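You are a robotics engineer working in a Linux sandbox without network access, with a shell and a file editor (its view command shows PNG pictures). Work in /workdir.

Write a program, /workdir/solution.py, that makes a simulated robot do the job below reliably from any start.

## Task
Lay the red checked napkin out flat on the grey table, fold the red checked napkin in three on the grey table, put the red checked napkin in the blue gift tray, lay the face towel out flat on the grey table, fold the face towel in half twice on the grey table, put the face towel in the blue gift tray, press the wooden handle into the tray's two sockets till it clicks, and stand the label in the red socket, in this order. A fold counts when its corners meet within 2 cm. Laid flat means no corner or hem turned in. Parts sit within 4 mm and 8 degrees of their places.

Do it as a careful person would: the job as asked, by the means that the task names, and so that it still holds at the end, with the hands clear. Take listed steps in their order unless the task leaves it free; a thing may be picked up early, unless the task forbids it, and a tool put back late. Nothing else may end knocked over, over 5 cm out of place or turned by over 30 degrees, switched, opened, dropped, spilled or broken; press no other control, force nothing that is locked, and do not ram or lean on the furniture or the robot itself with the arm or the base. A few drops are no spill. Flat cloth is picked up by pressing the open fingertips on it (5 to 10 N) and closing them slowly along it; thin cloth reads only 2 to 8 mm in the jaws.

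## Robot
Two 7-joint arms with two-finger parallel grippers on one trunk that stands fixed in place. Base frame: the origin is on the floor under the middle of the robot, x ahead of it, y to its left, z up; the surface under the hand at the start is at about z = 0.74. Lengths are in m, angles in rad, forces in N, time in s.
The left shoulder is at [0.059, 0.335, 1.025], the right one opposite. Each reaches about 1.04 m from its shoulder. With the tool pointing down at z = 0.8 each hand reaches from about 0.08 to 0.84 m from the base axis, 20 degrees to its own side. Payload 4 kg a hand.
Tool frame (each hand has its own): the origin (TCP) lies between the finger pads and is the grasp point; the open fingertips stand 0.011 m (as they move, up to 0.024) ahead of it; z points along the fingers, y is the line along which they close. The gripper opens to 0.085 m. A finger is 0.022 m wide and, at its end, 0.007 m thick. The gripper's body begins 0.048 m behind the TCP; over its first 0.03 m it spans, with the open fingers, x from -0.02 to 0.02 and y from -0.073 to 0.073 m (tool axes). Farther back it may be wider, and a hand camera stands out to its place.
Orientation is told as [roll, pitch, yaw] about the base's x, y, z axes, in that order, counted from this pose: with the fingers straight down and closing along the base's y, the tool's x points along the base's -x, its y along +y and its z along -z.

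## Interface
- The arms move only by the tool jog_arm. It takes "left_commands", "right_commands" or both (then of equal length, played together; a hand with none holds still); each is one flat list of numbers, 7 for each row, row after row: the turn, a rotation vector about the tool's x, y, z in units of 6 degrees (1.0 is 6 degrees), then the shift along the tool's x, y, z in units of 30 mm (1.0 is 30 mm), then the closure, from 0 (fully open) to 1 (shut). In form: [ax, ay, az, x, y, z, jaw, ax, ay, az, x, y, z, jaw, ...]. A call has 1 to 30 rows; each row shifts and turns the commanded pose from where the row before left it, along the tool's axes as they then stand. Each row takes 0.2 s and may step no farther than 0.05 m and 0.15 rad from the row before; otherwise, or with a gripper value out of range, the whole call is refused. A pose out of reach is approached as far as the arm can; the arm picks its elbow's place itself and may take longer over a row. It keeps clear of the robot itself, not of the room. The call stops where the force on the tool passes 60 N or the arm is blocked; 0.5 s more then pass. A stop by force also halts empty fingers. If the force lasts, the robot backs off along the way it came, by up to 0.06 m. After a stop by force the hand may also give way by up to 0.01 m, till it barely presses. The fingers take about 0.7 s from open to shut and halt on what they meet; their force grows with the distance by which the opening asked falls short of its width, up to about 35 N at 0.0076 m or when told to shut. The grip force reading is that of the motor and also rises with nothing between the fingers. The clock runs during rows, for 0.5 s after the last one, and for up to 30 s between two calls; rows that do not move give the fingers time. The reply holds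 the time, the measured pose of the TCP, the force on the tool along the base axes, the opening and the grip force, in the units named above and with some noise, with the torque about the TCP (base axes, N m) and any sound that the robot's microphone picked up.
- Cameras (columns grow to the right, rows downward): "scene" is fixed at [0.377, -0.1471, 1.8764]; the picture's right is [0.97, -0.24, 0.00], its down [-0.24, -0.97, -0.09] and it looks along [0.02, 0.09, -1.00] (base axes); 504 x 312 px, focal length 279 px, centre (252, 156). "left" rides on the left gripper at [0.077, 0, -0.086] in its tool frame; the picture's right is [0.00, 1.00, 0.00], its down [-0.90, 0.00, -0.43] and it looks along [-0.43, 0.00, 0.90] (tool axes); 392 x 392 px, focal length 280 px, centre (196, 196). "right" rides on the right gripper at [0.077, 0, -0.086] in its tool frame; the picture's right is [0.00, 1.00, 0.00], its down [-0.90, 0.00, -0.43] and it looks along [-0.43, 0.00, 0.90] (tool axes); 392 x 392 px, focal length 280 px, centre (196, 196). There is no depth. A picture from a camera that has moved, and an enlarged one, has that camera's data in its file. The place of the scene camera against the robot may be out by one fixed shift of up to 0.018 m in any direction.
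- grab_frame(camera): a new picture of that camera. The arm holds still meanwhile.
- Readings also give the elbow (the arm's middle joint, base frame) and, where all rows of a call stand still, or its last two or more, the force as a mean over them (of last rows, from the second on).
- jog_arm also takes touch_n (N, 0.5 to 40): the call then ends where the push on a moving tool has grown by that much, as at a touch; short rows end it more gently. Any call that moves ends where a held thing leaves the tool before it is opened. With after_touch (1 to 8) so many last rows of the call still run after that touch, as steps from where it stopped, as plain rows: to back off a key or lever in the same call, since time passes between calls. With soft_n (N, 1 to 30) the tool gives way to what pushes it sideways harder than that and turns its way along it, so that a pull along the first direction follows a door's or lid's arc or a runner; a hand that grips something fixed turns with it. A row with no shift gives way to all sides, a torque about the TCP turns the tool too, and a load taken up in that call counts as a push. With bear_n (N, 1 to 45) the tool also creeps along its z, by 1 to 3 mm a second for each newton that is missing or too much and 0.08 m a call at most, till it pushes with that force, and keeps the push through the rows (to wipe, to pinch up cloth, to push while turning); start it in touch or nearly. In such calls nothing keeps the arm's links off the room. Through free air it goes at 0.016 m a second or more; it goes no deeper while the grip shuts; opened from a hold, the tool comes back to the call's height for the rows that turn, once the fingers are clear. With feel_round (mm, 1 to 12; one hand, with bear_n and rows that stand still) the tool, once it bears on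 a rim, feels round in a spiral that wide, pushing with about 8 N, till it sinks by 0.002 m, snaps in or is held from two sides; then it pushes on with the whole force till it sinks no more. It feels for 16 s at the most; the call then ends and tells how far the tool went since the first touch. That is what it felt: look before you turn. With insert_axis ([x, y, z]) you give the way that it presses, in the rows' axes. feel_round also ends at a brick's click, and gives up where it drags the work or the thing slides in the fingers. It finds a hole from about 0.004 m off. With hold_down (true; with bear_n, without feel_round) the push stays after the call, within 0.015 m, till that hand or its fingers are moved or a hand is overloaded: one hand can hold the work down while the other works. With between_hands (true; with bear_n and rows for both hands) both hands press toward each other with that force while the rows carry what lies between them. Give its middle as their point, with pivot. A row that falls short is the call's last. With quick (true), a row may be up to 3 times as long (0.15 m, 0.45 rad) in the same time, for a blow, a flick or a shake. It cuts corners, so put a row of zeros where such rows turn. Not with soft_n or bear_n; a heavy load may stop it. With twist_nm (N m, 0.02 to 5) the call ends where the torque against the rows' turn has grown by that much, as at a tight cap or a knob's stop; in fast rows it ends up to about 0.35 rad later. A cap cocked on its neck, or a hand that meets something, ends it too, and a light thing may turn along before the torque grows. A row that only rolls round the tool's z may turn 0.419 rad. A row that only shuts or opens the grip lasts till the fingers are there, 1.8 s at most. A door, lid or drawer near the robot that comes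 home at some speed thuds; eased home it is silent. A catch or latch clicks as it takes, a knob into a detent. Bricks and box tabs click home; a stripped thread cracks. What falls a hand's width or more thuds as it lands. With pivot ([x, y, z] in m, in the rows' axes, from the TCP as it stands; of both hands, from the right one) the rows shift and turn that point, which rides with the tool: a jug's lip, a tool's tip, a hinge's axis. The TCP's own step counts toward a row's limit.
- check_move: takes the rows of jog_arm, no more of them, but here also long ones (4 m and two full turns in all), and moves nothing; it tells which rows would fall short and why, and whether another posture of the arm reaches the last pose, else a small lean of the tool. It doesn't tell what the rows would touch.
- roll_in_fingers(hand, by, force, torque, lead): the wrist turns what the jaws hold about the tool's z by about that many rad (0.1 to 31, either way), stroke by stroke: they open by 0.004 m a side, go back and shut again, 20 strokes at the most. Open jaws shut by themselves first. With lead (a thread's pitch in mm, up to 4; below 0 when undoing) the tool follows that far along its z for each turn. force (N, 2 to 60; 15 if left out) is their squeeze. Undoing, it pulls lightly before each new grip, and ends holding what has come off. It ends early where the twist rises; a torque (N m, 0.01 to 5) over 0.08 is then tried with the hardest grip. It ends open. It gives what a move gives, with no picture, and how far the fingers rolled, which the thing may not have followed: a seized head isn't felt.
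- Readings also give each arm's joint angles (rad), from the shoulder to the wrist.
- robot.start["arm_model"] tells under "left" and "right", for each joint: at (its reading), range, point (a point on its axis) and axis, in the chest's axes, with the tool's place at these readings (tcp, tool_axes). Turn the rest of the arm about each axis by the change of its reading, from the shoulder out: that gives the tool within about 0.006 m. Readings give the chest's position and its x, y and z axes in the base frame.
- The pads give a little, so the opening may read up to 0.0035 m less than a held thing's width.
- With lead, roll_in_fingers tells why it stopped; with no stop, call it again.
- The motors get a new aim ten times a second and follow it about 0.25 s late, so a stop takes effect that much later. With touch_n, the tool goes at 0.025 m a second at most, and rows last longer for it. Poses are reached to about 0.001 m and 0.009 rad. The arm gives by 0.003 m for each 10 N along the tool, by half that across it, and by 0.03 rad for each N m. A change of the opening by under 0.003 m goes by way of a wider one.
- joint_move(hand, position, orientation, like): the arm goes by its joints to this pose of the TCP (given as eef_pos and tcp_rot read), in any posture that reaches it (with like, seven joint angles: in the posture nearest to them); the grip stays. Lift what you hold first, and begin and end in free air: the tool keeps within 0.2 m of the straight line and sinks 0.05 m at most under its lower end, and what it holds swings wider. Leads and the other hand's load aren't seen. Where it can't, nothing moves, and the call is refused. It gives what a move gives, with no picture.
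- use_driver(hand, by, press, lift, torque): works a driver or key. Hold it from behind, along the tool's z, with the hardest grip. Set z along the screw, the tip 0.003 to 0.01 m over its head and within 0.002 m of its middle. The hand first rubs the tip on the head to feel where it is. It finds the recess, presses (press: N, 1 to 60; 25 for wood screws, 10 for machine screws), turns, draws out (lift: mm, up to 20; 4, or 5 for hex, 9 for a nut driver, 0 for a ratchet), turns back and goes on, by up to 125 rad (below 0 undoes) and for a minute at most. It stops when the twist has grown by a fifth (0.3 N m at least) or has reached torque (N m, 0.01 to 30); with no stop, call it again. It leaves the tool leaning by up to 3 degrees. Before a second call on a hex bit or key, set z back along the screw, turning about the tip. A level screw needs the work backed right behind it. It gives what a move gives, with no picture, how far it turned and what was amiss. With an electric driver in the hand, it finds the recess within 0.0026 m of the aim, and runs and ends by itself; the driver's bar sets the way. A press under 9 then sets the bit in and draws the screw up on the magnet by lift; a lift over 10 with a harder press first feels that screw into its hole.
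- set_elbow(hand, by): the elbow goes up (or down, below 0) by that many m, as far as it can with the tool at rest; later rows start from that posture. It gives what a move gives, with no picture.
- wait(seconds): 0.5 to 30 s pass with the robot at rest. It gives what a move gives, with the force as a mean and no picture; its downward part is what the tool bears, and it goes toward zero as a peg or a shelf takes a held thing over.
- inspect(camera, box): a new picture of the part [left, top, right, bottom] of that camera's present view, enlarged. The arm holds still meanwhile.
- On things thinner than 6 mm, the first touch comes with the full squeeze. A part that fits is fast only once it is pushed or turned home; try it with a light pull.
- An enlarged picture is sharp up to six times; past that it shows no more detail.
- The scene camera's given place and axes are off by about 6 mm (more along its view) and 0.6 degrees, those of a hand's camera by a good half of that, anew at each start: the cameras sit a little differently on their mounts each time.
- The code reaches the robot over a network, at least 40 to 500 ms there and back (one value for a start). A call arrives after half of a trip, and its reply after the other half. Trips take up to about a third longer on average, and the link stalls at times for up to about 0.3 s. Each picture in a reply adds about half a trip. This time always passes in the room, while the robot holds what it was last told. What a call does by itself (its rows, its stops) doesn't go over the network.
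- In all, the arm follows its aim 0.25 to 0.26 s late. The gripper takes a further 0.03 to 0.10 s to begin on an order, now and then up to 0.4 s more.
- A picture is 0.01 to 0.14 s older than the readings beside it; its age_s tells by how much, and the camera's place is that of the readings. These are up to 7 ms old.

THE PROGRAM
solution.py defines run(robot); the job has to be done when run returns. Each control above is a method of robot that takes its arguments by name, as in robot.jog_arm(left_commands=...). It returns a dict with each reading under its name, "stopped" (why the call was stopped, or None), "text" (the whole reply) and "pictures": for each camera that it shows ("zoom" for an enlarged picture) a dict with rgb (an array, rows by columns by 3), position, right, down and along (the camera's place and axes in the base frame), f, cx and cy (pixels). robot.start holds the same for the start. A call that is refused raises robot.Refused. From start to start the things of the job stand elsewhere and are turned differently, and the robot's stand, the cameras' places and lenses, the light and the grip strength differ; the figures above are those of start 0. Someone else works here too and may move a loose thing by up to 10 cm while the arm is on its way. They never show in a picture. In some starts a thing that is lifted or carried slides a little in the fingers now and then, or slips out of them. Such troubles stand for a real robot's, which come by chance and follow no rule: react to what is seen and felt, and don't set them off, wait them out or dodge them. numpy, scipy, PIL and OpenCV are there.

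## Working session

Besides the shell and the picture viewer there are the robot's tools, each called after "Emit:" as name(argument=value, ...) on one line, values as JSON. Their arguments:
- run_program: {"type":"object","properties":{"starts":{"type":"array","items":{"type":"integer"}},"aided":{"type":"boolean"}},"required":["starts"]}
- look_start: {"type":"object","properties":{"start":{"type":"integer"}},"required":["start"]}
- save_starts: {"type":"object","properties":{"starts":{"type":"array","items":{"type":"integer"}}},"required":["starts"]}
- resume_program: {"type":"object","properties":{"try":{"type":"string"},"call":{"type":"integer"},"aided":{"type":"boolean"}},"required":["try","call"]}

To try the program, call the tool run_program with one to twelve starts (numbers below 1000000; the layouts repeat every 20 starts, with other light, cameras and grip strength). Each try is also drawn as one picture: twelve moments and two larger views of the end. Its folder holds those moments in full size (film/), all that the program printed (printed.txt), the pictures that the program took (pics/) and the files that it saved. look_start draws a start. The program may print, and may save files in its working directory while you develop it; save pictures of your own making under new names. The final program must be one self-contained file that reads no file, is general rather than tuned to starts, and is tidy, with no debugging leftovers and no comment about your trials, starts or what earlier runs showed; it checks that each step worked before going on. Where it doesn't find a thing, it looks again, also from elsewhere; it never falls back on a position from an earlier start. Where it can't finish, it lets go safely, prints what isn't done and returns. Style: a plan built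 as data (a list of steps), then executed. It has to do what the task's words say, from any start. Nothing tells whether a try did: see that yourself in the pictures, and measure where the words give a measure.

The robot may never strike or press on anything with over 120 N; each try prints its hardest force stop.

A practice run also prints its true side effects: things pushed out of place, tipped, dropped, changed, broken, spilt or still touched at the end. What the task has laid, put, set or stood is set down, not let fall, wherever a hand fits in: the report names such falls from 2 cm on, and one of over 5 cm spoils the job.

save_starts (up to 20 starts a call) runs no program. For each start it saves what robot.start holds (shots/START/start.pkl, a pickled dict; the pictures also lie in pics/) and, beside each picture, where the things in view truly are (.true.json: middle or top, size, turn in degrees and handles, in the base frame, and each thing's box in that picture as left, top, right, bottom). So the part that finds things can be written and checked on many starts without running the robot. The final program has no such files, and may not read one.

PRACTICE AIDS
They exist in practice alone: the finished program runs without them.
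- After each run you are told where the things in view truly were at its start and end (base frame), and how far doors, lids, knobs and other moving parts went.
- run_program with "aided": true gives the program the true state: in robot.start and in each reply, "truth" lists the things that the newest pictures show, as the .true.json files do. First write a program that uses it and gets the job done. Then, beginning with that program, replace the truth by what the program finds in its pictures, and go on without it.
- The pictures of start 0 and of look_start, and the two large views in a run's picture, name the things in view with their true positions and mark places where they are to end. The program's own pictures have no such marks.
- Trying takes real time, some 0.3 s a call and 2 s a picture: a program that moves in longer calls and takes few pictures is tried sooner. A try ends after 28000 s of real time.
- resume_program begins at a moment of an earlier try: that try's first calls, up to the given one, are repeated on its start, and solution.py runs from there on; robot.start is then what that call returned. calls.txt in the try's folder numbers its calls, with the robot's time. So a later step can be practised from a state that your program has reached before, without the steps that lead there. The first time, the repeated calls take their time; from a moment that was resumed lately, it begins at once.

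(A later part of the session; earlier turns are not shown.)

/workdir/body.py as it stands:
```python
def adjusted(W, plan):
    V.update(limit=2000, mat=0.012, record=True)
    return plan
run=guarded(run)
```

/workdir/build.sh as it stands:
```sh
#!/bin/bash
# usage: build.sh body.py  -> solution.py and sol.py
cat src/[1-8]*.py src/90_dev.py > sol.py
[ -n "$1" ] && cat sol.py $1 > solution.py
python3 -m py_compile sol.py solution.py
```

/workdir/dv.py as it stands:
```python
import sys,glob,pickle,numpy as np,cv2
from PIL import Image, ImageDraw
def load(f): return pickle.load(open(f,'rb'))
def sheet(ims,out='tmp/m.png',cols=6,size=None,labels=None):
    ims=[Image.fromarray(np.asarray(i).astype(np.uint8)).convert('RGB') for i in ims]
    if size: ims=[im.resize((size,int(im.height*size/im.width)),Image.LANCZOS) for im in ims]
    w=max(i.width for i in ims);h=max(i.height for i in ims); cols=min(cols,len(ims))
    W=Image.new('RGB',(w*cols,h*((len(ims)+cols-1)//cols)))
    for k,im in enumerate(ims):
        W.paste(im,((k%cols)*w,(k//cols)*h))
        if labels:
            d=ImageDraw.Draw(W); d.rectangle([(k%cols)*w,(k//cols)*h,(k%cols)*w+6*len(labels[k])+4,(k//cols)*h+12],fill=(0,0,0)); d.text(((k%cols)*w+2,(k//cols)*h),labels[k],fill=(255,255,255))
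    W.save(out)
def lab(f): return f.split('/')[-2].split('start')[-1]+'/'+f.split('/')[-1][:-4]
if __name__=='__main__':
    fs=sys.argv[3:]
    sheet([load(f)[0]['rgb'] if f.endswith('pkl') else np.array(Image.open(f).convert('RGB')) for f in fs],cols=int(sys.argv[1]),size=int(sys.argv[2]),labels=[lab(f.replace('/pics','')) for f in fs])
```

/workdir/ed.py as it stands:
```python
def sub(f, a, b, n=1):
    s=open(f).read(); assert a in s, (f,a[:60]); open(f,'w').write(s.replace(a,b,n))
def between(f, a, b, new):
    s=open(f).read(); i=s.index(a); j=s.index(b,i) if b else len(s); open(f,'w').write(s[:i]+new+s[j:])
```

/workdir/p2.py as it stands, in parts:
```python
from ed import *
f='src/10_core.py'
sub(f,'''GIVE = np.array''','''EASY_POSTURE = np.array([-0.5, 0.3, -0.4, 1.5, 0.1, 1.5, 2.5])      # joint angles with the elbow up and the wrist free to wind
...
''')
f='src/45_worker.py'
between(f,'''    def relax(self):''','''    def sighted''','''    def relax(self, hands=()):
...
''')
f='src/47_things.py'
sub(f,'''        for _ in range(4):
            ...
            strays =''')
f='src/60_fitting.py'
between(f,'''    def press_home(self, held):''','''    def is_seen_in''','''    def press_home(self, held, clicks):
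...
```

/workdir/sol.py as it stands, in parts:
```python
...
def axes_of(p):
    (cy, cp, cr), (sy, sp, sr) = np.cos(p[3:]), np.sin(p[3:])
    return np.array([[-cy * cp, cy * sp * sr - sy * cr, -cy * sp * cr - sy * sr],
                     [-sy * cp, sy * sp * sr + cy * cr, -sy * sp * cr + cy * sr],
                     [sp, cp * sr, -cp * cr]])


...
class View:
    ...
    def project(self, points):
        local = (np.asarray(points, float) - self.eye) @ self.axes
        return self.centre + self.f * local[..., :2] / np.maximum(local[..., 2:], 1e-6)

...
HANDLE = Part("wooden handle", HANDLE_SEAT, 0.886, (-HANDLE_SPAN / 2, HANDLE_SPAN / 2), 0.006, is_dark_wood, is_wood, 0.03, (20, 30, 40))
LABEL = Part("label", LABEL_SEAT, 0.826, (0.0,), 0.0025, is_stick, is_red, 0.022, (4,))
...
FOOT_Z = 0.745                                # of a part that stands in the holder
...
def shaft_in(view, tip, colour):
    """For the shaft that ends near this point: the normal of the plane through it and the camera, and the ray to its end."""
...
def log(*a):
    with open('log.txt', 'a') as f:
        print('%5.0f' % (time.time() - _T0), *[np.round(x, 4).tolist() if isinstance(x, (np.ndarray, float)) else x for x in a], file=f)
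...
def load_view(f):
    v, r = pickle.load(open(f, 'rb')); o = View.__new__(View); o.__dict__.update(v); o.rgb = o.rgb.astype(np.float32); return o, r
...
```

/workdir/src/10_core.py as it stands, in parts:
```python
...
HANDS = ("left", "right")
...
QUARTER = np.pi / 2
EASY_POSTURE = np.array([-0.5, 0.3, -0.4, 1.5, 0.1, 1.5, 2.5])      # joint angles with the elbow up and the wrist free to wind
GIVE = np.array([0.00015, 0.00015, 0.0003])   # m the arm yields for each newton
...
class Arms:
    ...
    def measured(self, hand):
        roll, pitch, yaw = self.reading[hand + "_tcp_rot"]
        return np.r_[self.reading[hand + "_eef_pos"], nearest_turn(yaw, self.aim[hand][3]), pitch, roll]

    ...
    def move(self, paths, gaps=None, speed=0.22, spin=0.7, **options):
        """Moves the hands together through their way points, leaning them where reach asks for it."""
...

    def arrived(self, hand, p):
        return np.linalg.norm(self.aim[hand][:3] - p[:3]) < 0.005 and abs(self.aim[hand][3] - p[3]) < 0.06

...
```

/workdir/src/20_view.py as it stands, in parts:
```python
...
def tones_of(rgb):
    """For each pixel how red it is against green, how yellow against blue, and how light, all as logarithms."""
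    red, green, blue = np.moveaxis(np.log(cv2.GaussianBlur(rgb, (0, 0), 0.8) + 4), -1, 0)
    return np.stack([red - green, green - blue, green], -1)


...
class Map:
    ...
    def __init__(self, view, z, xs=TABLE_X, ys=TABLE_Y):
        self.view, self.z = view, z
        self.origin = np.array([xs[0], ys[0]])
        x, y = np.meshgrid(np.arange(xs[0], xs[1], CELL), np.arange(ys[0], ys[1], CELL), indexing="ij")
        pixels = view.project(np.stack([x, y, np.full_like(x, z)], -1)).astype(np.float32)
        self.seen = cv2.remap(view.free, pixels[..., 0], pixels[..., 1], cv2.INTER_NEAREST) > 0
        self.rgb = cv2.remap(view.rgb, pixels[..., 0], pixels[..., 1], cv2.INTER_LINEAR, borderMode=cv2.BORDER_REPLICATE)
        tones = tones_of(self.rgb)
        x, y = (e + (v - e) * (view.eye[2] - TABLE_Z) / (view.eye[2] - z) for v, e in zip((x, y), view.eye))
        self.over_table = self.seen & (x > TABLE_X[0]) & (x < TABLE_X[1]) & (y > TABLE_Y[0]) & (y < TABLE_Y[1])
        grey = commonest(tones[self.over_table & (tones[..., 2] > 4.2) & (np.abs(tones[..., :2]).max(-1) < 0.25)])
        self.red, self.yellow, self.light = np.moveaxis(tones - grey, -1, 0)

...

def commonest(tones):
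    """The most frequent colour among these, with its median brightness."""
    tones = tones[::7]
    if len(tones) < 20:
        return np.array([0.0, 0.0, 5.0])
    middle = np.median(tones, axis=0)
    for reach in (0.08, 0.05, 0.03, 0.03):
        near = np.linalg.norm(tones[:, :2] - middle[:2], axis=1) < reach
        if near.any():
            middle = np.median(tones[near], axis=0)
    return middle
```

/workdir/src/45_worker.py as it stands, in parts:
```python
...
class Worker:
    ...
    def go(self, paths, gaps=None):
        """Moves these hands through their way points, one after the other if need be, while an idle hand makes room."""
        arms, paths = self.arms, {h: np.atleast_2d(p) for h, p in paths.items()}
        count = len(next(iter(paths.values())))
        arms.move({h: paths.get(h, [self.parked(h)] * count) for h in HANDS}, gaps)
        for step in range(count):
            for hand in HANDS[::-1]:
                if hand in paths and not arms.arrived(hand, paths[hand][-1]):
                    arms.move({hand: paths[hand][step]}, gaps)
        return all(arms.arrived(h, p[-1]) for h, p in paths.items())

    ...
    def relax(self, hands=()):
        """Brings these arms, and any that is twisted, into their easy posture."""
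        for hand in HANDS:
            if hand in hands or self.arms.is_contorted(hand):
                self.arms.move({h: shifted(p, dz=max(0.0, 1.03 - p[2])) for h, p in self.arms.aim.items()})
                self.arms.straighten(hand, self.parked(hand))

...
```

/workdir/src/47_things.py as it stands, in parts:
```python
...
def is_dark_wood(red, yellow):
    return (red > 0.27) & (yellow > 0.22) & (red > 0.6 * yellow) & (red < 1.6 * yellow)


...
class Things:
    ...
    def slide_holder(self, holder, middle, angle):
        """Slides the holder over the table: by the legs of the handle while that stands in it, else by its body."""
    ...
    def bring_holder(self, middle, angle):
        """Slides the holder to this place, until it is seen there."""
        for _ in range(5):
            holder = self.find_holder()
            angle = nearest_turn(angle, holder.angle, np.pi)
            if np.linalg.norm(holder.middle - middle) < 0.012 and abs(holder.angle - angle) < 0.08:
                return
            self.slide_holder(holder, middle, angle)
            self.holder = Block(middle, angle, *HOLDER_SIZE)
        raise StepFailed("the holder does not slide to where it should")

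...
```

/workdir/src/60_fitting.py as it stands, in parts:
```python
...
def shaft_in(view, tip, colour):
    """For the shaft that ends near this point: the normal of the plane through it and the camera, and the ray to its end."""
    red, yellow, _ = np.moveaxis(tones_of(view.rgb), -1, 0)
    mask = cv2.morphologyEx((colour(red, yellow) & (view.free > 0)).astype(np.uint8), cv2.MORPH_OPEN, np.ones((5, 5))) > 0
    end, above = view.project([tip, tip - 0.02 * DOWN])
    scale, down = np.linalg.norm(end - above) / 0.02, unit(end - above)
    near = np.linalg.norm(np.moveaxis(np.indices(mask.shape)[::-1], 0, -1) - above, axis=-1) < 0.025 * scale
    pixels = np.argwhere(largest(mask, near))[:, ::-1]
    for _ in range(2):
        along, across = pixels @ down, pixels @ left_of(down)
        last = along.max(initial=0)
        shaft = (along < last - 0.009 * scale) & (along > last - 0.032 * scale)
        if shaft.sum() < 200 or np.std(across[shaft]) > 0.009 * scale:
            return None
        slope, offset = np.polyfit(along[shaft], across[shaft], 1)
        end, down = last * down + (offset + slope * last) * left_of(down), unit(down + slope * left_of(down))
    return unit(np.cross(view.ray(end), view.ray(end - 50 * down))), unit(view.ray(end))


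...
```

```bash
cd /workdir; for k in 120 121 122 125 127 130 131 132 134 136 137 104; do echo == $k; grep -E " fold \(| area " runs/029_start$k/log.txt | grep -B1 " fold (" | grep -v '^--' | sed -E 's/len.*mid/mid/' | cut -c1-200; done
```

```text
== 120
 2578 area 0.0676 mid [0.4681, -0.1312] True
 2578 fold (0.036, 0.06966666666666667, 7, 0) [[0.51, -0.02, 0.76, 1.57, 0.0, 0.0], [0.51, -0.26, 0.76, -1.57, 0.15, -0.0]]
 2659 area 0.0228 mid [0.4935, -0.1241] True
 2673 fold (0.05, -0.004, 8, 0.08) [[0.53, -0.02, 0.76, 1.46, 0.0, 0.08], [0.5, -0.24, 0.76, -4.82, 0.0, 0.08]]
 3028 area 0.0772 mid [0.545, -0.1291] True
 3029 fold (0.03, 0.009, 7, 0) [[0.66, -0.0, 0.77, 1.58, 0.0, 0.0], [0.66, -0.25, 0.77, -1.56, 0.0, -0.0]]
 3093 area 0.0385 mid [0.4892, -0.1332] True
 3094 fold (0.055, -0.006, 8, 0.13) [[0.43, -0.01, 0.76, -0.05, 0.0, -0.13], [0.55, -0.02, 0.76, -3.19, -0.15, 0.13]]
 3170 area 0.019 mid [0.4896, -0.185] True
 3178 fold (0.05, -0.008, 8, 0.25) [[0.49, -0.13, 0.77, -0.08, 0.0, -0.25]]
== 121
 1183 area 0.068 mid [0.5518, -0.1271] True
 1183 fold (0.036, 0.06966666666666667, 7, 0) [[0.6, -0.01, 0.76, 1.54, 0.0, 0.0], [0.59, -0.24, 0.76, -1.6, 0.15, -0.0]]
 1269 area 0.0225 mid [0.4958, -0.1352] True
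 1282 fold (0.05, -0.004, 8, 0.08) [[0.52, -0.02, 0.76, 1.52, 0.0, 0.08], [0.51, -0.25, 0.76, -4.76, 0.0, 0.08]]
 2190 area 0.0757 mid [0.4795, -0.1309] True
 2190 fold (0.03, 0.009, 7, 0) [[0.59, -0.01, 0.77, 1.57, 0.0, 0.0], [0.59, -0.25, 0.77, -1.57, 0.0, -0.0]]
 2249 area 0.0388 mid [0.4162, -0.1365] True
 2250 fold (0.055, -0.006, 8, 0.13) [[0.37, -0.01, 0.76, -0.1, 0.0, -0.13], [0.48, -0.02, 0.76, -3.24, -0.15, 0.13]]
 2330 area 0.0192 mid [0.4099, -0.189] True
 2341 fold (0.05, -0.008, 8, 0.25) [[0.42, -0.13, 0.77, -0.1, 0.0, -0.25]]
== 122
 1801 area 0.0697 mid [0.5526, -0.1263] True
 1801 fold (0.036, 0.06966666666666667, 7, 0) [[0.59, -0.01, 0.76, 1.58, 0.0, 0.0], [0.6, -0.25, 0.76, -1.56, 0.15, -0.0]]
 1904 area 0.0223 mid [0.4926, -0.1321] True
 1919 fold (0.05, -0.004, 8, 0.08) [[0.51, -0.02, 0.76, 1.59, 0.0, 0.08], [0.52, -0.24, 0.76, -4.7, 0.0, 0.08]]
 2480 area 0.0779 mid [0.5435, -0.1249] True
 2481 fold (0.03, 0.009, 7, 0) [[0.66, -0.0, 0.77, 1.57, 0.0, 0.0], [0.66, -0.25, 0.77, -1.57, 0.0, -0.0]]
 2561 area 0.0398 mid [0.4896, -0.1287] True
 2561 fold (0.055, -0.006, 8, 0.13) [[0.43, -0.0, 0.76, -0.04, 0.0, -0.13], [0.55, -0.01, 0.76, -3.18, -0.15, 0.13]]
 2655 area 0.0385 mid [0.4928, -0.1271] True
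 2656 fold (0.055, -0.006, 8, 0.13) [[0.43, -0.01, 0.76, -0.06, 0.0, -0.13], [0.55, -0.01, 0.76, -3.21, -0.15, 0.13]]
 2726 area 0.0195 mid [0.4925, -0.1848] True
 2735 fold (0.05, -0.008, 8, 0.25) [[0.5, -0.13, 0.77, -0.18, 0.0, -0.25]]
== 125
 1141 area 0.069 mid [0.5548, -0.1262] True
 1141 fold (0.036, 0.06966666666666667, 7, 0) [[0.59, -0.01, 0.76, 1.57, 0.0, 0.0], [0.59, -0.25, 0.76, -1.57, 0.15, -0.0]]
 1221 area 0.0244 mid [0.4925, -0.1282] True
 1235 fold (0.05, -0.004, 8, 0.08) [[0.52, -0.02, 0.76, 1.53, 0.0, 0.08], [0.51, -0.24, 0.76, -4.75, 0.0, 0.08]]
 2347 area 0.0776 mid [0.4761, -0.1297] True
 2348 fold (0.03, 0.009, 7, 0) [[0.59, -0.01, 0.77, 1.56, 0.0, 0.0], [0.59, -0.26, 0.77, -1.58, 0.0, -0.0]]
 2417 area 0.0394 mid [0.4216, -0.131] True
 2417 fold (0.055, -0.006, 8, 0.13) [[0.37, -0.01, 0.76, -0.04, 0.0, -0.13], [0.48, -0.01, 0.76, -3.19, -0.15, 0.13]]
 2516 area 0.0195 mid [0.4223, -0.1852] True
 2526 fold (0.05, -0.008, 8, 0.25) [[0.43, -0.13, 0.77, -0.2, 0.0, -0.25]]
== 127
 1363 area 0.0681 mid [0.553, -0.1242] True
 1363 fold (0.036, 0.06966666666666667, 7, 0) [[0.59, -0.01, 0.76, 1.57, 0.0, 0.0], [0.59, -0.25, 0.76, -1.57, 0.15, -0.0]]
 1539 area 0.0213 mid [0.4891, -0.1215] True
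 1566 fold (0.05, -0.004, 8, 0.08) [[0.51, -0.01, 0.76, 1.57, 0.0, 0.08], [0.51, -0.23, 0.76, -4.72, 0.0, 0.08]]
 2531 area 0.0782 mid [0.5438, -0.1274] True
 2531 fold (0.03, 0.009, 7, 0) [[0.66, -0.0, 0.77, 1.57, 0.0, 0.0], [0.66, -0.25, 0.77, -1.57, 0.0, -0.0]]
 2598 area 0.0394 mid [0.4926, -0.1311] True
 2599 fold (0.055, -0.006, 8, 0.13) [[0.44, -0.01, 0.76, -0.03, 0.0, -0.13], [0.55, -0.01, 0.76, -3.17, -0.15, 0.13]]
 2662 area 0.0196 mid [0.4921, -0.1811] True
 2671 fold (0.05, -0.008, 8, 0.25) [[0.5, -0.12, 0.77, -0.09, 0.0, -0.25]]
== 130
 1023 area 0.0698 mid [0.5506, -0.1254] True
 1023 fold (0.036, 0.06966666666666667, 7, 0) [[0.6, -0.01, 0.76, 1.55, 0.0, 0.0], [0.59, -0.24, 0.76, -1.59, 0.15, -0.0]]
 1094 area 0.0236 mid [0.4985, -0.1255] True
 1106 fold (0.05, -0.004, 8, 0.08) [[0.53, -0.01, 0.76, 1.53, 0.0, 0.08], [0.52, -0.24, 0.76, -4.76, 0.0, 0.08]]
 1765 area 0.0768 mid [0.4776, -0.1312] True
 1765 fold (0.03, 0.009, 7, 0) [[0.59, -0.01, 0.77, 1.56, 0.0, 0.0], [0.59, -0.26, 0.77, -1.58, 0.0, -0.0]]
 1822 area 0.0389 mid [0.423, -0.1313] True
 1822 fold (0.055, -0.006, 8, 0.13) [[0.37, -0.01, 0.76, -0.0, 0.0, -0.13], [0.48, -0.01, 0.76, -3.14, -0.15, 0.13]]
 1904 area 0.0193 mid [0.4231, -0.1843] True
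 1914 fold (0.05, -0.008, 8, 0.25) [[0.43, -0.13, 0.77, -0.13, 0.0, -0.25]]
== 131
 1609 area 0.0708 mid [0.5511, -0.1273] True
 1609 fold (0.036, 0.06966666666666667, 7, 0) [[0.6, -0.01, 0.76, 1.57, 0.0, 0.0], [0.6, -0.25, 0.76, -1.57, 0.15, -0.0]]
 1762 area 0.0223 mid [0.4919, -0.1302] True
 1777 fold (0.05, -0.004, 8, 0.08) [[0.52, -0.02, 0.76, 1.54, 0.0, 0.08], [0.51, -0.24, 0.76, -4.74, 0.0, 0.08]]
 2320 area 0.0766 mid [0.5448, -0.1275] True
 2321 fold (0.03, 0.009, 7, 0) [[0.66, -0.0, 0.77, 1.58, 0.0, 0.0], [0.66, -0.25, 0.77, -1.56, 0.0, -0.0]]
 2391 area 0.0388 mid [0.4902, -0.1313] True
 2392 fold (0.055, -0.006, 8, 0.13) [[0.44, -0.01, 0.76, -0.01, 0.0, -0.13], [0.55, -0.01, 0.76, -3.15, -0.15, 0.13]]
 2476 area 0.0195 mid [0.4891, -0.1934] True
 2494 fold (0.05, -0.008, 8, 0.25) [[0.5, -0.14, 0.77, -0.09, 0.0, -0.25]]
== 132
 1030 area 0.0685 mid [0.4638, -0.1249] True
 1030 fold (0.036, 0.06966666666666667, 7, 0) [[0.5, -0.01, 0.76, 1.59, 0.0, 0.0], [0.51, -0.24, 0.76, -1.55, 0.15, -0.0]]
 1105 area 0.0229 mid [0.4983, -0.1229] True
 1118 fold (0.05, -0.004, 8, 0.08) [[0.52, -0.01, 0.76, 1.56, 0.0, 0.08], [0.52, -0.23, 0.76, -4.72, 0.0, 0.08]]
 1665 area 0.0772 mid [0.476, -0.126] True
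 1666 fold (0.03, 0.009, 7, 0) [[0.59, -0.0, 0.77, 1.57, 0.0, 0.0], [0.59, -0.25, 0.77, -1.57, 0.0, -0.0]]
 1726 area 0.0386 mid [0.4212, -0.1288] True
 1726 fold (0.055, -0.006, 8, 0.13) [[0.37, -0.01, 0.76, -0.03, 0.0, -0.13], [0.48, -0.01, 0.76, -3.17, -0.15, 0.13]]
 1804 area 0.0193 mid [0.4208, -0.1903] True
 1814 fold (0.05, -0.008, 8, 0.25) [[0.43, -0.13, 0.77, -0.14, 0.0, -0.25]]
== 134
  943 area 0.069 mid [0.5577, -0.1235] True
  944 fold (0.036, 0.06966666666666667, 7, 0) [[0.6, -0.01, 0.76, 1.58, 0.0, 0.0], [0.6, -0.25, 0.76, -1.56, 0.15, -0.0]]
 1023 area 0.0212 mid [0.4874, -0.1246] True
 1043 fold (0.05, -0.004, 8, 0.08) [[0.52, -0.02, 0.76, 1.44, 0.0, 0.08], [0.49, -0.23, 0.76, -4.85, 0.0, 0.08]]
 2465 area 0.0693 mid [0.4665, -0.13] True
 2465 fold (0.036, 0.06966666666666667, 7, 0) [[0.51, -0.01, 0.76, 1.52, 0.0, 0.0], [0.5, -0.25, 0.76, -1.62, 0.15, -0.0]]
 2955 area 0.0681 mid [0.5483, -0.1267] True
 2955 fold (0.036, 0.06966666666666667, 7, 0) [[0.59, -0.01, 0.76, 1.58, 0.0, 0.0], [0.59, -0.24, 0.76, -1.56, 0.15, -0.0]]
 3021 area 0.0229 mid [0.4976, -0.1398] True
 3033 fold (0.05, -0.004, 8, 0.08) [[0.51, -0.02, 0.76, 1.7, 0.0, 0.08], [0.53, -0.25, 0.76, -4.58, 0.0, 0.08]]
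 3677 area 0.0776 mid [0.4759, -0.1233] True
 3677 fold (0.03, 0.009, 7, 0) [[0.59, 0.0, 0.77, 1.56, 0.0, 0.0], [0.59, -0.25, 0.77, -1.58, 0.0, -0.0]]
 3749 area 0.0393 mid [0.4216, -0.1264] True
 3749 fold (0.055, -0.006, 8, 0.13) [[0.37, -0.0, 0.76, -0.01, 0.0, -0.13], [0.48, -0.01, 0.76, -3.16, -0.15, 0.13]]
 4041 area 0.0754 mid [0.4889, -0.1269] True
 4042 fold (0.03, 0.009, 7, 0) [[0.59, 0.0, 0.77, 1.62, 0.0, 0.0], [0.61, -0.24, 0.77, -1.52, 0.0, -0.0]]
 4090 area 0.0376 mid [0.4282, -0.13] True
 4090 fold (0.055, -0.006, 8, 0.13) [[0.38, -0.01, 0.76, -0.0, 0.0, -0.13], [0.49, -0.01, 0.76, -3.14, -0.15, 0.13]]
 4143 area 0.019 mid [0.4247, -0.1843] True
 4152 fold (0.05, -0.008, 8, 0.25) [[0.43, -0.13, 0.77, -0.13, 0.0, -0.25]]
== 136
 1132 area 0.0674 mid [0.5566, -0.1193] True
 1133 fold (0.036, 0.06966666666666667, 7, 0) [[0.6, -0.01, 0.76, 1.57, 0.0, 0.0], [0.6, -0.24, 0.76, -1.57, 0.15, -0.0]]
 1217 area 0.0225 mid [0.5019, -0.1161] True
 1230 fold (0.05, -0.004, 8, 0.08) [[0.53, -0.01, 0.76, 1.5, 0.0, 0.08], [0.52, -0.22, 0.76, -4.78, 0.0, 0.08]]
== 137
  986 area 0.0696 mid [0.553, -0.1265] True
  986 fold (0.036, 0.06966666666666667, 7, 0) [[0.6, -0.0, 0.76, 1.57, 0.0, 0.0], [0.6, -0.25, 0.76, -1.57, 0.15, -0.0]]
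 1060 area 0.0237 mid [0.4973, -0.1317] True
 1072 fold (0.05, -0.004, 8, 0.08) [[0.53, -0.02, 0.76, 1.53, 0.0, 0.08], [0.52, -0.25, 0.76, -4.75, 0.0, 0.08]]
 1820 area 0.0776 mid [0.4765, -0.1246] True
 1820 fold (0.03, 0.009, 7, 0) [[0.59, 0.0, 0.77, 1.57, 0.0, 0.0], [0.59, -0.25, 0.77, -1.57, 0.0, -0.0]]
 1886 area 0.0392 mid [0.4222, -0.1294] True
 1887 fold (0.055, -0.006, 8, 0.13) [[0.36, -0.01, 0.76, -0.01, 0.0, -0.13], [0.48, -0.01, 0.76, -3.15, -0.15, 0.13]]
 1969 area 0.0195 mid [0.4212, -0.1845] True
 1990 fold (0.05, -0.008, 8, 0.25) [[0.43, -0.13, 0.77, -0.15, 0.0, -0.25]]
== 104
 2176 area 0.069 mid [0.5542, -0.1249] True
 2177 fold (0.036, 0.06966666666666667, 7, 0) [[0.6, -0.01, 0.76, 1.57, 0.0, 0.0], [0.6, -0.25, 0.76, -1.57, 0.15, -0.0]]
 3103 area 0.0685 mid [0.4677, -0.1263] True
 3103 fold (0.036, 0.06966666666666667, 7, 0) [[0.51, -0.01, 0.76, 1.59, 0.0, 0.0], [0.51, -0.25, 0.76, -1.55, 0.15, -0.0]]
 3177 area 0.0228 mid [0.4936, -0.134] True
 3189 fold (0.05, -0.004, 8, 0.08) [[0.51, -0.02, 0.76, 1.63, 0.0, 0.08], [0.52, -0.24, 0.76, -4.65, 0.0, 0.08]]
 5316 area 0.0685 mid [0.5547, -0.1257] True
 5316 fold (0.036, 0.06966666666666667, 7, 0) [[0.6, -0.01, 0.76, 1.56, 0.0, 0.0], [0.59, -0.25, 0.76, -1.58, 0.15, -0.0]]
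 5411 area 0.0218 mid [0.4947, -0.1248] True
 5424 fold (0.05, -0.004, 8, 0.08) [[0.51, -0.01, 0.76, 1.66, 0.0, 0.08], [0.53, -0.23, 0.76, -4.62, 0.0, 0.08]]
```

```bash
cd /workdir; cp -r src old/src_029; cat > e30.py <<'EOF'
from ed import sub, between
sub('src/10_core.py','EASY_POSTURE = np.array([-0.5, 0.3, -0.4, 1.5, 0.1, 1.5, 2.5])','EASY_POSTURE = np.array([-0.7, 0.3, -0.7, 1.5, 0.1, 1.5, 2.5])')
sub('src/10_core.py','''    def arrived(self, hand, p):''','''    def take_bearings(self):
        """Takes the measured pose for the commanded one, where the two have drifted apart."""
        for hand in HANDS:
            drift = self.measured(hand) - self.aim[hand]
            if np.linalg.norm(drift[:3]) > 0.003 or np.linalg.norm(drift[3:]) > 0.035:
                log('drift', hand, drift * 1000)
                self.aim[hand] = self.measured(hand)

    def arrived(self, hand, p):''')
sub('src/45_worker.py','''        count = len(next(iter(paths.values())))
        arms.move({h: paths''','''        count = len(next(iter(paths.values())))
        arms.take_bearings()
        arms.move({h: paths''')
sub('src/47_things.py','''            self.slide_holder(holder, middle, angle)
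''','''            self.worker.relax(HANDS)
            self.slide_holder(holder, middle, angle)
''')
sub('src/20_view.py','''        grey = commonest(tones[self.over_table & (tones[..., 2] > 4.2) & (np.abs(tones[..., :2]).max(-1) < 0.25)])
        self.red, self.yellow, self.light = np.moveaxis(tones - grey, -1, 0)''','''        self.red, self.yellow, self.light = np.moveaxis(tones - grey_of(tones[self.over_table]), -1, 0)''')
sub('src/20_view.py','''def commonest(tones):
    """The most frequent colour among these, with its median brightness."""
    tones = tones[::7]
''','''def grey_of(tones):
    """The table's colour: the most frequent light grey among these tones, with its median brightness."""
    tones = tones[(tones[:, 2] > 4.2) & (np.abs(tones[:, :2]).max(-1) < 0.25)][::7]
''')
sub('src/60_fitting.py','''    red, yellow, _ = np.moveaxis(tones_of(view.rgb), -1, 0)
''','''    tones = tones_of(view.rgb)
    red, yellow, _ = np.moveaxis(tones - grey_of(tones[view.free > 0]), -1, 0)
''')
EOF
python3 e30.py; grep -n "commonest" src/*.py; ./build.sh body.py; grep -n "gauge\|seen in\|#step.*handle\|#step.*label\|#failed" runs/029_start12[02]/log.txt | cut -c1-220; ls runs | tail -40
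```

```text
runs/029_start120/log.txt:377: 3299 #step 1146 press the wooden handle into the tray's sockets
runs/029_start120/log.txt:386: 3342 gauge [[-109.6352, 0.4237, 136.8139], [111.6525, 0.569, 135.2247]] [[0.0095, -0.0052, -0.9999], [-0.0018, -0.0041, -1.0]]
runs/029_start120/log.txt:391: 3369 #step 1204 stand the label in the red socket
runs/029_start120/log.txt:400: 3430 gauge [[1.7525, -0.1193, 73.4861]] [[-0.0868, 0.0014, -0.9962]]
runs/029_start120/log.txt:408: 3493 seen in 1.2 (np.float64(0.004446009046035625), np.float64(-0.01330392578674057))
runs/029_start122/log.txt:352: 2847 #step 1033 press the wooden handle into the tray's sockets
runs/029_start122/log.txt:361: 2897 #failed the wooden handle is not to be seen in the fingers
runs/029_start122/log.txt:362: 2902 #step 1078 press the wooden handle into the tray's sockets
runs/029_start122/log.txt:377: 2959 #failed the wooden handle is not to be had from the holder
025_start2
025_start3
025_start4
025_start5
025_start6
025_start7
025_start8
025_start9
026_start0
026_start11
026_start2
026_start5
026_start7
026_start9
027_start0
027_start10
027_start2
027_start5
027_start7
027_start9
028_start101
028_start103
028_start104
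028_start106
028_start108
028_start109
028_start113
028_start115
029_start104
029_start120
029_start121
029_start122
029_start125
029_start127
029_start130
029_start131
029_start132
029_start134
029_start136
029_start137
```

```bash
cd /workdir; cat > t30.py <<'EOF'
import glob,sys,numpy as np
import sol
from sol import *
from dv import sheet
sol.log=lambda *a:None
bad=[];labs=[]
for d in sorted(sum([glob.glob(f'runs/{r}_start*') for r in sys.argv[1:]],[])):
    out=[]
    for f in sorted(glob.glob(d+'/v*.pkl')):
        v,r=load_view(f)
        p=np.array(r['right_eef_pos'])
        if abs(p[0]-0.44)>0.01 or not 0.002<r['right_opening']<0.009 or abs(r['right_tcp_rot'][2]+1.57)>0.1 or v.f<290: continue
        part=HANDLE if p[2]>0.89 else LABEL
        roll,pitch,yaw=r['right_tcp_rot']; tool=np.r_[p,yaw,pitch,roll]
        tips=tool[:3]+np.array([(x,0,part.grip_z-FOOT_Z) for x in part.tips])@axes_of(tool).T
        mid=np.array(v.rgb.shape[:2])/2
        tip=min(tips,key=lambda t:np.linalg.norm(v.project(t)-mid))
        s=shaft_in(v,tip,part.colour)
        if s: out.append('%s%.0f/%.0f'%(part.name[0],np.linalg.norm(np.cross(s[1],tip-v.eye))*1e3,s[0][2]*100))
        else: out.append(part.name[0]+'--'); bad.append(cv2.resize(v.rgb.astype(np.uint8),(300,300))); labs.append(f[5:])
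    print(d[5:],*out)
if bad: sheet(bad[:20],cols=5,labels=labs[:20])
EOF
python3 t30.py 026 027 028 029
```

```text
026_start0
026_start11
026_start2
026_start5
026_start7
026_start9
027_start0 w4/0 w5/-0 w4/-0 w6/-1 l2/5 l2/-3
027_start10 w8/0 w8/0 w8/-1 w8/-0 l3/-4 l4/5
027_start2 w3/0 w5/-4 w3/1 w5/9 l1/6 l1/-4
027_start5 w3/0 w5/0 w4/-1 w6/-1 l3/-4 l1/4
027_start7 w1/1 w3/5 w1/0 w3/-3 l1/-3 l1/4
027_start9 w3/0 w6/1 w3/-1 w5/-1 w23/-3 w16/-2 w26/-1 w17/-2 w29/-8 w22/-8 w27/-6 w17/-6
028_start101 w2/1 w3/0 w2/-0 w3/0
028_start103 w1/1 w3/0 w1/-0 w3/-1
028_start104
028_start106 w2/0 w3/-0 w2/-0 w5/-0
028_start108 w4/1 w6/0 w3/0 w5/-0
028_start109 w3/1 w5/1 w3/-0 w5/-0
028_start113 w1/1 w4/0 w1/-0 w2/-0 l3/-5 l3/5
028_start115 w1/0 w3/0 w1/-0 w3/-0 l1/-5 l1/3
029_start104
029_start120 w1/1 w2/1 w0/0 w1/0 l3/-4 l4/5
029_start121 w1/1 w3/1 w1/-1 w2/0 l15/0 l15/-1
029_start122 w2/1 w3/-5 w2/-0 w2/-3 w2/1 w3/-0 w3/1 w5/6
029_start125 w4/-0 w6/0 w3/-1 w5/-0 l3/-4 l1/5
029_start127 w4/1 w4/1 w4/0 w4/1 l2/-4 l3/5
029_start130 w1/1 w5/0 w1/-0 w5/-0 l5/6 l4/-4
029_start131 w2/1 w5/1 w3/1 w5/0 l3/5 l4/-4
029_start132 w3/1 w3/1 w2/-0 w5/-0 l4/5 l2/-5
029_start134
029_start136
029_start137 w1/1 w3/1 w0/-0 w3/-0 l2/-4 l2/6
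```

```bash
cd /workdir; cat > t31.py <<'EOF'
import glob,sys,numpy as np
import sol
from sol import *
from dv import sheet
ims=[];labs=[]
for d in sys.argv[1:]:
    n=0
    for f in sorted(glob.glob('runs/'+d+'/v*.pkl')):
        v,r=load_view(f)
        p=np.array(r['right_eef_pos'])
        if abs(p[0]-0.44)>0.01 or not 0.002<r['right_opening']<0.009 or abs(r['right_tcp_rot'][2]+1.57)>0.1 or v.f<290: continue
        part=HANDLE if p[2]>0.89 else LABEL
        n+=1
        if part is HANDLE and n>2: continue
        tones=tones_of(v.rgb); g=grey_of(tones[v.free>0]); red,yellow,_=np.moveaxis(tones-g,-1,0)
        m=part.colour(red,yellow)
        im=v.rgb.astype(np.uint8).copy(); c=cv2.findContours(m.astype(np.uint8),cv2.RETR_LIST,cv2.CHAIN_APPROX_NONE)[0]
        cv2.drawContours(im,c,-1,(0,255,0),1)
        print(f,g.round(2),np.percentile(red[m],[10,50,90]).round(2),np.percentile(yellow[m],[10,50,90]).round(2))
        ims.append(cv2.resize(im,(300,300))); labs.append(f[5:])
sheet(ims,cols=4,labels=labs)
EOF
python3 t31.py 029_start122 027_start2 029_start121 029_start137
```

```text
runs/029_start122/v121.pkl [-0.09 -0.05  5.1 ] [0.33 0.35 0.36] [0.35 0.46 0.5 ]
runs/029_start122/v122.pkl [-0.09 -0.04  4.99] [0.3  0.36 0.38] [0.39 0.42 0.46]
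runs/027_start2/v025.pkl [-0.02 -0.04  5.07] [0.31 0.34 0.36] [0.31 0.45 0.5 ]
runs/027_start2/v026.pkl [-0.03 -0.03  4.81] [0.3  0.33 0.35] [0.34 0.38 0.46]
runs/027_start2/v034.pkl [-0.02 -0.03  4.94] [0.11 0.13 0.15] [0.29 0.43 0.45]
runs/027_start2/v035.pkl [-0.03 -0.03  4.95] [0.11 0.14 0.16] [0.3  0.44 0.46]
runs/029_start121/v102.pkl [0.01 0.04 5.07] [0.3  0.32 0.34] [0.31 0.44 0.48]
runs/029_start121/v103.pkl [0.   0.04 4.95] [0.3  0.35 0.37] [0.35 0.39 0.42]
runs/029_start121/v111.pkl [0.01 0.04 5.04] [0.1  0.12 0.13] [0.31 0.41 0.43]
runs/029_start121/v112.pkl [0.01 0.04 5.06] [0.11 0.13 0.15] [0.31 0.42 0.44]
runs/029_start137/v097.pkl [0.02 0.06 4.93] [0.33 0.35 0.37] [0.39 0.48 0.51]
runs/029_start137/v098.pkl [0.01 0.06 4.84] [0.29 0.38 0.4 ] [0.38 0.46 0.49]
runs/029_start137/v106.pkl [0.02 0.06 4.92] [0.11 0.14 0.16] [0.31 0.44 0.46]
runs/029_start137/v107.pkl [0.02 0.06 4.94] [0.13 0.15 0.17] [0.33 0.46 0.49]
```

View /workdir/tmp/m.png

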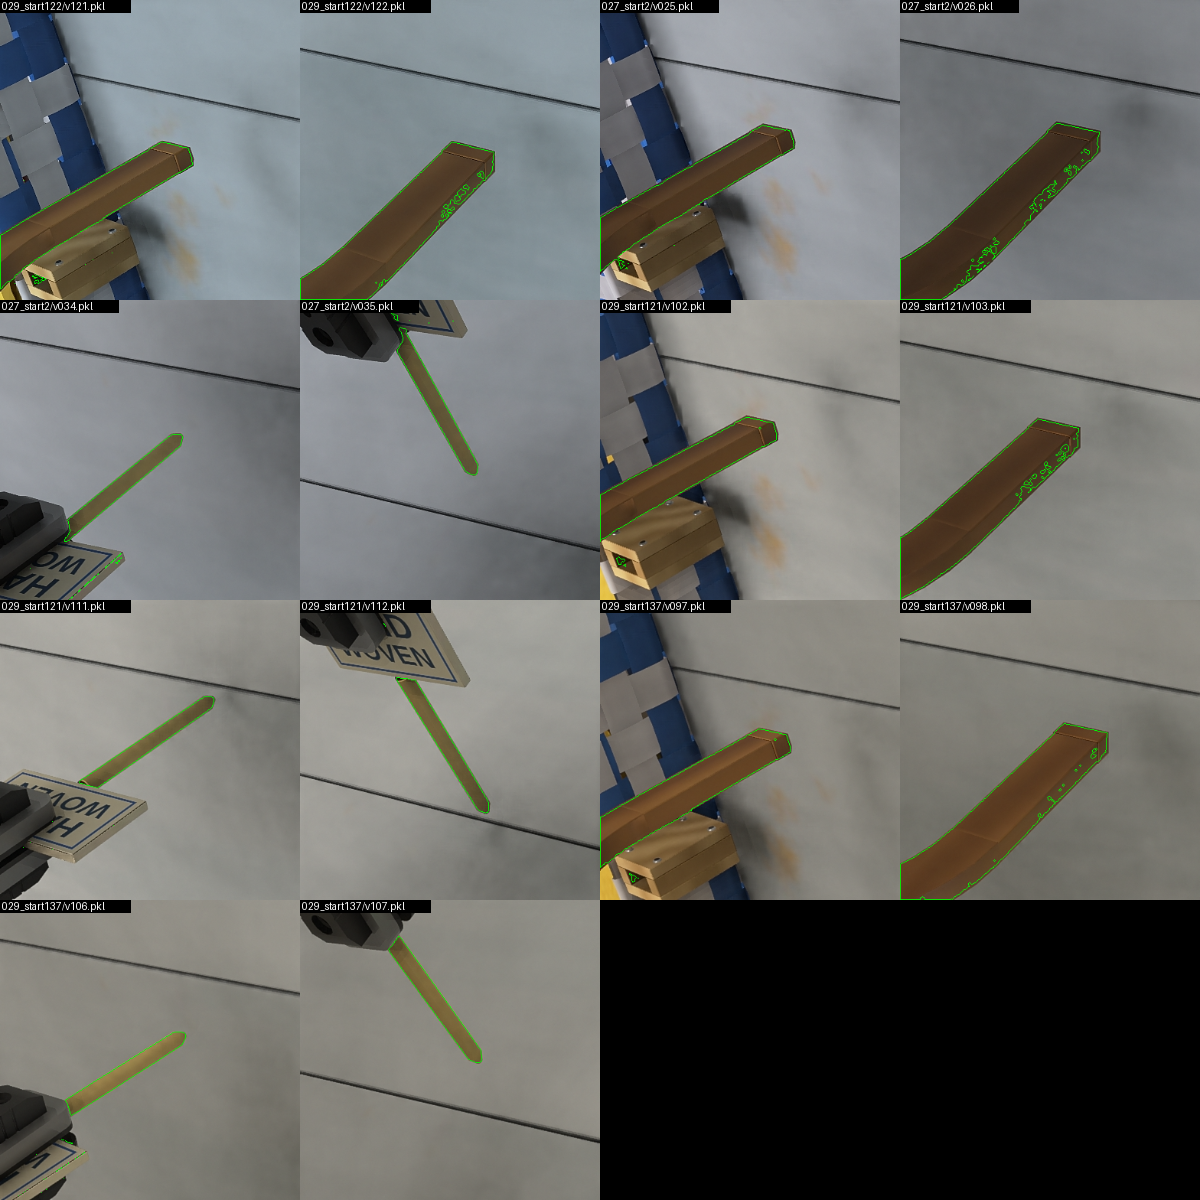

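```bash
cd /workdir; cat > e31.py <<'EOF'
from ed import sub, between
sub('src/47_things.py','return (red > 0.27) & (yellow > 0.22) &','return (red > 0.23) & (yellow > 0.18) &')
EOF
python3 e31.py; ./build.sh body.py; python3 t30.py 027 028 029; grep -h "gauge" runs/02[789]_start*/log.txt | cut -c1-200; grep -h "miss\|depth" runs/029_start*/log.txt | cut -c1-100
```

```text
027_start0 w4/0 w5/0 w5/-1 w6/-0 l2/5 l2/-3
027_start10 w8/0 w8/0 w8/-1 w8/-0 l3/-4 l4/5
027_start2 w3/1 w5/0 w3/-0 w5/6 l1/6 l1/-4
027_start5 w3/0 w5/0 w4/-1 w6/-1 l3/-4 l1/4
027_start7 w1/1 w3/1 w1/0 w3/0 l1/-3 l1/4
027_start9 w4/0 w6/0 w3/-1 w5/-1 w23/-3 w13/-10 w26/-0 w17/0 w29/-8 w-- w27/-6 w16/-5
028_start101 w2/1 w3/0 w2/-0 w3/0
028_start103 w1/1 w3/0 w1/-0 w3/-0
028_start104
028_start106 w2/0 w3/-0 w2/-0 w5/-0
028_start108 w4/1 w6/0 w3/-0 w5/-0
028_start109 w3/1 w6/1 w3/-0 w5/-0
028_start113 w1/1 w4/0 w1/-0 w3/-0 l3/-5 l3/5
028_start115 w1/0 w3/0 w1/-0 w3/-0 l1/-5 l1/3
029_start104
029_start120 w1/1 w2/1 w0/0 w1/0 l3/-4 l4/5
029_start121 w1/0 w3/0 w1/-0 w3/-0 l15/0 l15/-1
029_start122 w2/1 w3/-0 w2/-0 w3/0 w2/1 w5/-0 w2/-0 w5/5
029_start125 w4/0 w6/0 w3/-1 w5/-1 l3/-4 l1/5
029_start127 w4/1 w5/0 w4/0 w4/0 l2/-4 l3/5
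029_start130 w1/1 w5/0 w1/-0 w5/-0 l5/6 l4/-4
029_start131 w2/1 w5/1 w3/0 w5/1 l3/5 l4/-4
029_start132 w3/1 w3/1 w2/-0 w5/-0 l4/5 l2/-5
029_start134
029_start136
029_start137 w1/1 w3/-0 w1/-0 w3/1 l2/-4 l2/6
  136 gauge [[-110.0839, 0.4225, 145.5088], [110.8182, -0.5592, 149.1799]] [[0.017, 0.0005, -0.9999], [0.0089, 0.0012, -1.0]]
  212 gauge [[3.2722, -0.1729, 79.8663]] [[0.0605, 0.0094, -0.9981]]
  141 gauge [[-109.2723, -0.4696, 149.4033], [113.1825, -0.9357, 151.2981]] [[0.0108, 0.001, -0.9999], [-0.0013, -0.0022, -1.0]]
  208 gauge [[4.5809, -0.6356, 80.0975]] [[-0.0852, 0.0102, -0.9963]]
  141 gauge [[-107.4501, -0.9152, 142.7683], [108.0469, 0.6576, 149.585]] [[-0.0477, 0.0333, -0.9983], [-0.0094, 0.0088, -0.9999]]
  202 gauge [[1.0536, 0.2893, 78.7056]] [[0.0818, 0.0059, -0.9966]]
  164 gauge [[-111.2358, 1.2574, 144.6649], [109.9483, 1.3502, 149.234]] [[0.0156, -0.0046, -0.9999], [0.0124, -0.0002, -0.9999]]
  224 gauge [[3.556, 1.0544, 78.4855]] [[-0.0713, 0.0001, -0.9975]]
  172 gauge [[-110.2568, 0.3998, 141.8331], [108.668, -0.0187, 145.75]] [[0.012, -0.0028, -0.9999], [0.0458, 0.0473, -0.9978]]
  236 gauge [[1.2275, -0.3541, 80.6329]] [[-0.0732, 0.01, -0.9973]]
  142 gauge [[-109.3998, -1.0801, 143.79], [111.4398, -1.2296, 147.3962]] [[0.0125, 0.001, -0.9999], [0.0095, 0.0023, -1.0]]
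  220 gauge [[-110.5479, 2.0484, 118.1419], [111.9352, 3.1183, 121.3435]] [[0.0055, -0.0224, -0.9997], [0.0024, -0.0258, -0.9997]]
  313 gauge [[-109.9483, 5.7574, 110.2409], [112.2178, 7.3497, 114.3957]] [[0.0067, -0.0599, -0.9982], [-0.0159, -0.0906, -0.9958]]
  258 gauge [[-109.8184, 0.1635, 138.7509], [111.3065, -0.0925, 137.782]] [[0.0084, -0.0034, -1.0], [-0.0023, -0.0042, -1.0]]
  243 gauge [[-112.1659, -0.3358, 138.8338], [109.3045, 0.1226, 138.8359]] [[0.0151, -0.0001, -0.9999], [0.0032, -0.0042, -1.0]]
  280 gauge [[-111.2907, 1.7009, 139.3821], [107.6014, 1.687, 140.6099]] [[0.0094, -0.0046, -0.9999], [0.0011, -0.0005, -1.0]]
  268 gauge [[-113.6855, 0.8238, 141.4352], [114.2487, 0.4014, 137.6104]] [[0.0329, -0.0054, -0.9994], [-0.017, 0.0119, -0.9998]]
  264 gauge [[-107.6846, -0.3408, 138.8267], [113.4493, -0.0161, 138.7196]] [[-0.0019, 0.0064, -1.0], [0.0072, 0.001, -1.0]]
  274 gauge [[-111.7089, -0.5309, 139.1654], [109.7555, -0.6306, 139.4568]] [[0.0148, -0.0004, -0.9999], [0.0054, -0.0033, -1.0]]
  347 gauge [[2.2191, -0.6194, 79.8755]] [[-0.0948, -0.0002, -0.9955]]
  308 gauge [[-110.5704, -0.7495, 136.9105], [108.6234, 0.0554, 138.5904]] [[-0.0672, 0.0338, -0.9972], [0.0069, 0.0005, -1.0]]
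  392 gauge [[1.4958, 0.2938, 76.7124]] [[-0.0773, -0.0085, -0.997]]
 3342 gauge [[-109.6352, 0.4237, 136.8139], [111.6525, 0.569, 135.2247]] [[0.0095, -0.0052, -0.9999], [-0.0018, -0.0041, -1.0]]
 3430 gauge [[1.7525, -0.1193, 73.4861]] [[-0.0868, 0.0014, -0.9962]]
 2569 gauge [[-109.1408, -0.7749, 137.735], [111.4972, -0.5612, 136.5787]] [[0.0019, 0.0021, -1.0], [-0.0005, 0.0027, -1.0]]
 2678 gauge [[1.3201, 0.0899, 97.4568]] [[0.0098, -0.0016, -1.0]]
 2717 gauge [[-106.3572, 1.8101, 138.6146], [114.9254, 2.1772, 136.7328]] [[0.0001, -0.0034, -1.0], [-0.0037, 0.0004, -1.0]]
 2810 gauge [[2.3352, 1.0161, 75.6093]] [[-0.0831, 0.0033, -0.9965]]
 2845 gauge [[-106.9386, 0.5418, 131.0971], [113.2815, -0.2809, 137.3093]] [[-0.3009, -0.0602, -0.9518], [-0.0094, 0.0039, -0.9999]]
 2920 gauge [[4.1552, -0.4467, 75.6092]] [[-0.0833, 0.0035, -0.9965]]
 2167 gauge [[-108.8248, 0.3445, 136.6991], [112.3099, 0.5212, 139.0249]] [[0.0205, -0.0006, -0.9998], [0.0024, -0.0178, -0.9998]]
 2270 gauge [[3.677, 0.2288, 70.6324]] [[0.082, -0.0025, -0.9966]]
 2737 gauge [[-106.571, -0.6945, 136.6848], [113.9542, -0.6733, 135.7649]] [[0.0031, 0.0004, -1.0], [0.0365, 0.0105, -0.9993]]
 2826 gauge [[3.6196, -0.5691, 72.4103]] [[0.0836, -0.001, -0.9965]]
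 2063 gauge [[-107.7619, 1.4857, 137.9417], [110.8661, 1.3279, 139.8584]] [[0.0172, -0.0061, -0.9998], [0.0141, 0.0023, -0.9999]]
 2148 gauge [[2.1845, 2.0225, 73.2416]] [[0.0828, -0.0108, -0.9965]]
 2237 gauge [[-108.8514, 0.9611, 136.3936], [112.6663, 0.524, 136.0267]] [[0.0087, -0.0066, -0.9999], [-0.0568, 0.072, -0.9958]]
 2316 gauge [[2.2054, 0.0927, 75.3964]] [[-0.0845, 0.0058, -0.9964]]
 3352 miss [-0.535, -1.88, 9.6794] 0.0015
 3363 depth 0.0286 [-0.8, -1.2, 0.6]
 3449 miss [-1.2141, 0.356, 9.04] -0.003
 3452 depth -0.005 [-0.5, -0.3, 0.2]
 3457 miss [0.4795, 1.8359, 8.5405] 0.004
 3461 depth -0.0051 [-0.3, 0.1, 0.5]
 3465 miss [0.5818, -1.7965, 8.7308] -0.005
 3476 depth 0.0211 [0.2, 0.1, 0.3]
 2581 miss [0.2721, 1.4334, 10.1442] -0.0048
 2583 depth -0.0049 [0.6, 0.2, -0.3]
 2586 miss [0.1431, 1.0891, 8.5369] 0.0032
 2589 depth -0.0044 [-0.3, 0.5, -0.4]
 2592 miss [0.1429, -1.7106, 9.6369] 0.0042
 2594 depth -0.0043 [0.6, -0.3, -0.4]
 2596 miss [-1.9042, 0.1031, 9.1368] -0.0018
 2612 depth 0.0291 [-0.6, 0.0, -1.4]
 2689 miss [0.8796, 0.2877, 8.862] -0.003
 2699 depth 0.0207 [-0.4, -0.5, 1.5]
 2727 miss [-0.1238, 0.3413, 8.3854] -0.0006
 2728 depth -0.0041 [0.4, 1.1, 0.0]
 2730 miss [-0.1927, 1.9374, 9.2708] -0.0006
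 2731 depth -0.0041 [0.8, 0.1, -0.3]
 2733 miss [0.7216, -0.7873, 8.6922] -0.0006
 2735 depth -0.0042 [-0.4, -0.6, 0.7]
 2737 miss [-1.3536, 1.6205, 9.1926] -0.0006
 2738 depth -0.0044 [0.6, 0.1, 0.2]
 2740 miss [0.6464, -0.1795, 9.3926] -0.0006
 2742 depth -0.0043 [0.0, -0.5, 0.1]
 2744 miss [2.5321, 0.4452, 8.8704] -0.0006
 2757 depth 0.0293 [-0.1, 0.1, -1.5]
 2819 miss [0.0131, -0.0875, 8.4688] -0.0018
 2826 depth 0.022 [0.2, -0.2, 0.4]
 2859 miss [0.152, 0.6091, 9.7676] -0.0053
 2871 depth 0.0235 [-0.5, 0.3, -0.1]
 2930 miss [0.643, 1.0234, 9.3097] -0.0003
 2936 depth 0.0208 [0.1, -0.1, 1.2]
 2178 miss [-0.4709, -1.5679, 8.4648] -0.0009
 2180 depth -0.0055 [-0.2, 0.9, 0.3]
 2183 miss [0.7291, 2.1321, 8.4648] -0.0009
 2210 depth 0.0281 [0.5, 1.1, -0.5]
 2283 miss [0.831, 0.1185, 9.454] 0.0039
 2300 depth 0.0201 [0.4, -0.6, 0.3]
 2752 miss [0.7946, 0.0064, 9.4578] -0.0024
 2754 depth -0.005 [0.6, -0.1, 0.1]
 2756 miss [-0.4912, 2.2013, 8.2828] -0.0044
 2770 depth 0.0289 [0.2, 0.2, -0.2]
 2835 miss [-0.5248, -0.012, 8.8219] -0.0049
 2842 depth 0.0206 [0.1, 1.1, 0.5]
 2075 miss [-0.3331, -0.9769, 8.6024] -0.0025
 2089 depth 0.0298 [-0.3, 0.2, 0.3]
 2161 miss [-0.2582, 0.3214, 8.7508] -0.0008
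 2165 depth -0.0051 [-0.3, 0.7, 0.5]
 2168 miss [-0.4234, 2.1489, 9.0093] 0.0012
 2172 depth -0.0053 [-0.1, -0.1, 0.6]
 2174 miss [1.015, -2.6808, 9.1521] -0.0008
 2177 depth -0.0052 [-0.1, 0.0, -0.2]
 2180 miss [-1.7799, 0.5142, 8.781] -0.0028
 2182 depth -0.0052 [-0.7, -0.8, 0.3]
 2185 miss [1.6008, -0.9917, 8.7312] 0.0062
 2187 depth -0.0051 [0.8, -0.7, -0.3]
 2190 miss [0.9161, 1.0611, 9.5978] -0.0018
 2198 depth 0.0208 [0.2, -0.2, 0.2]
 2252 miss [0.7565, -0.9715, 8.6851] -0.0004
 2266 depth 0.0293 [-0.2, -0.1, -0.1]
 2327 miss [-0.0367, 0.5683, 9.3788] -0.0021
 2332 depth 0.0212 [0.0, -0.1, 0.1]
```

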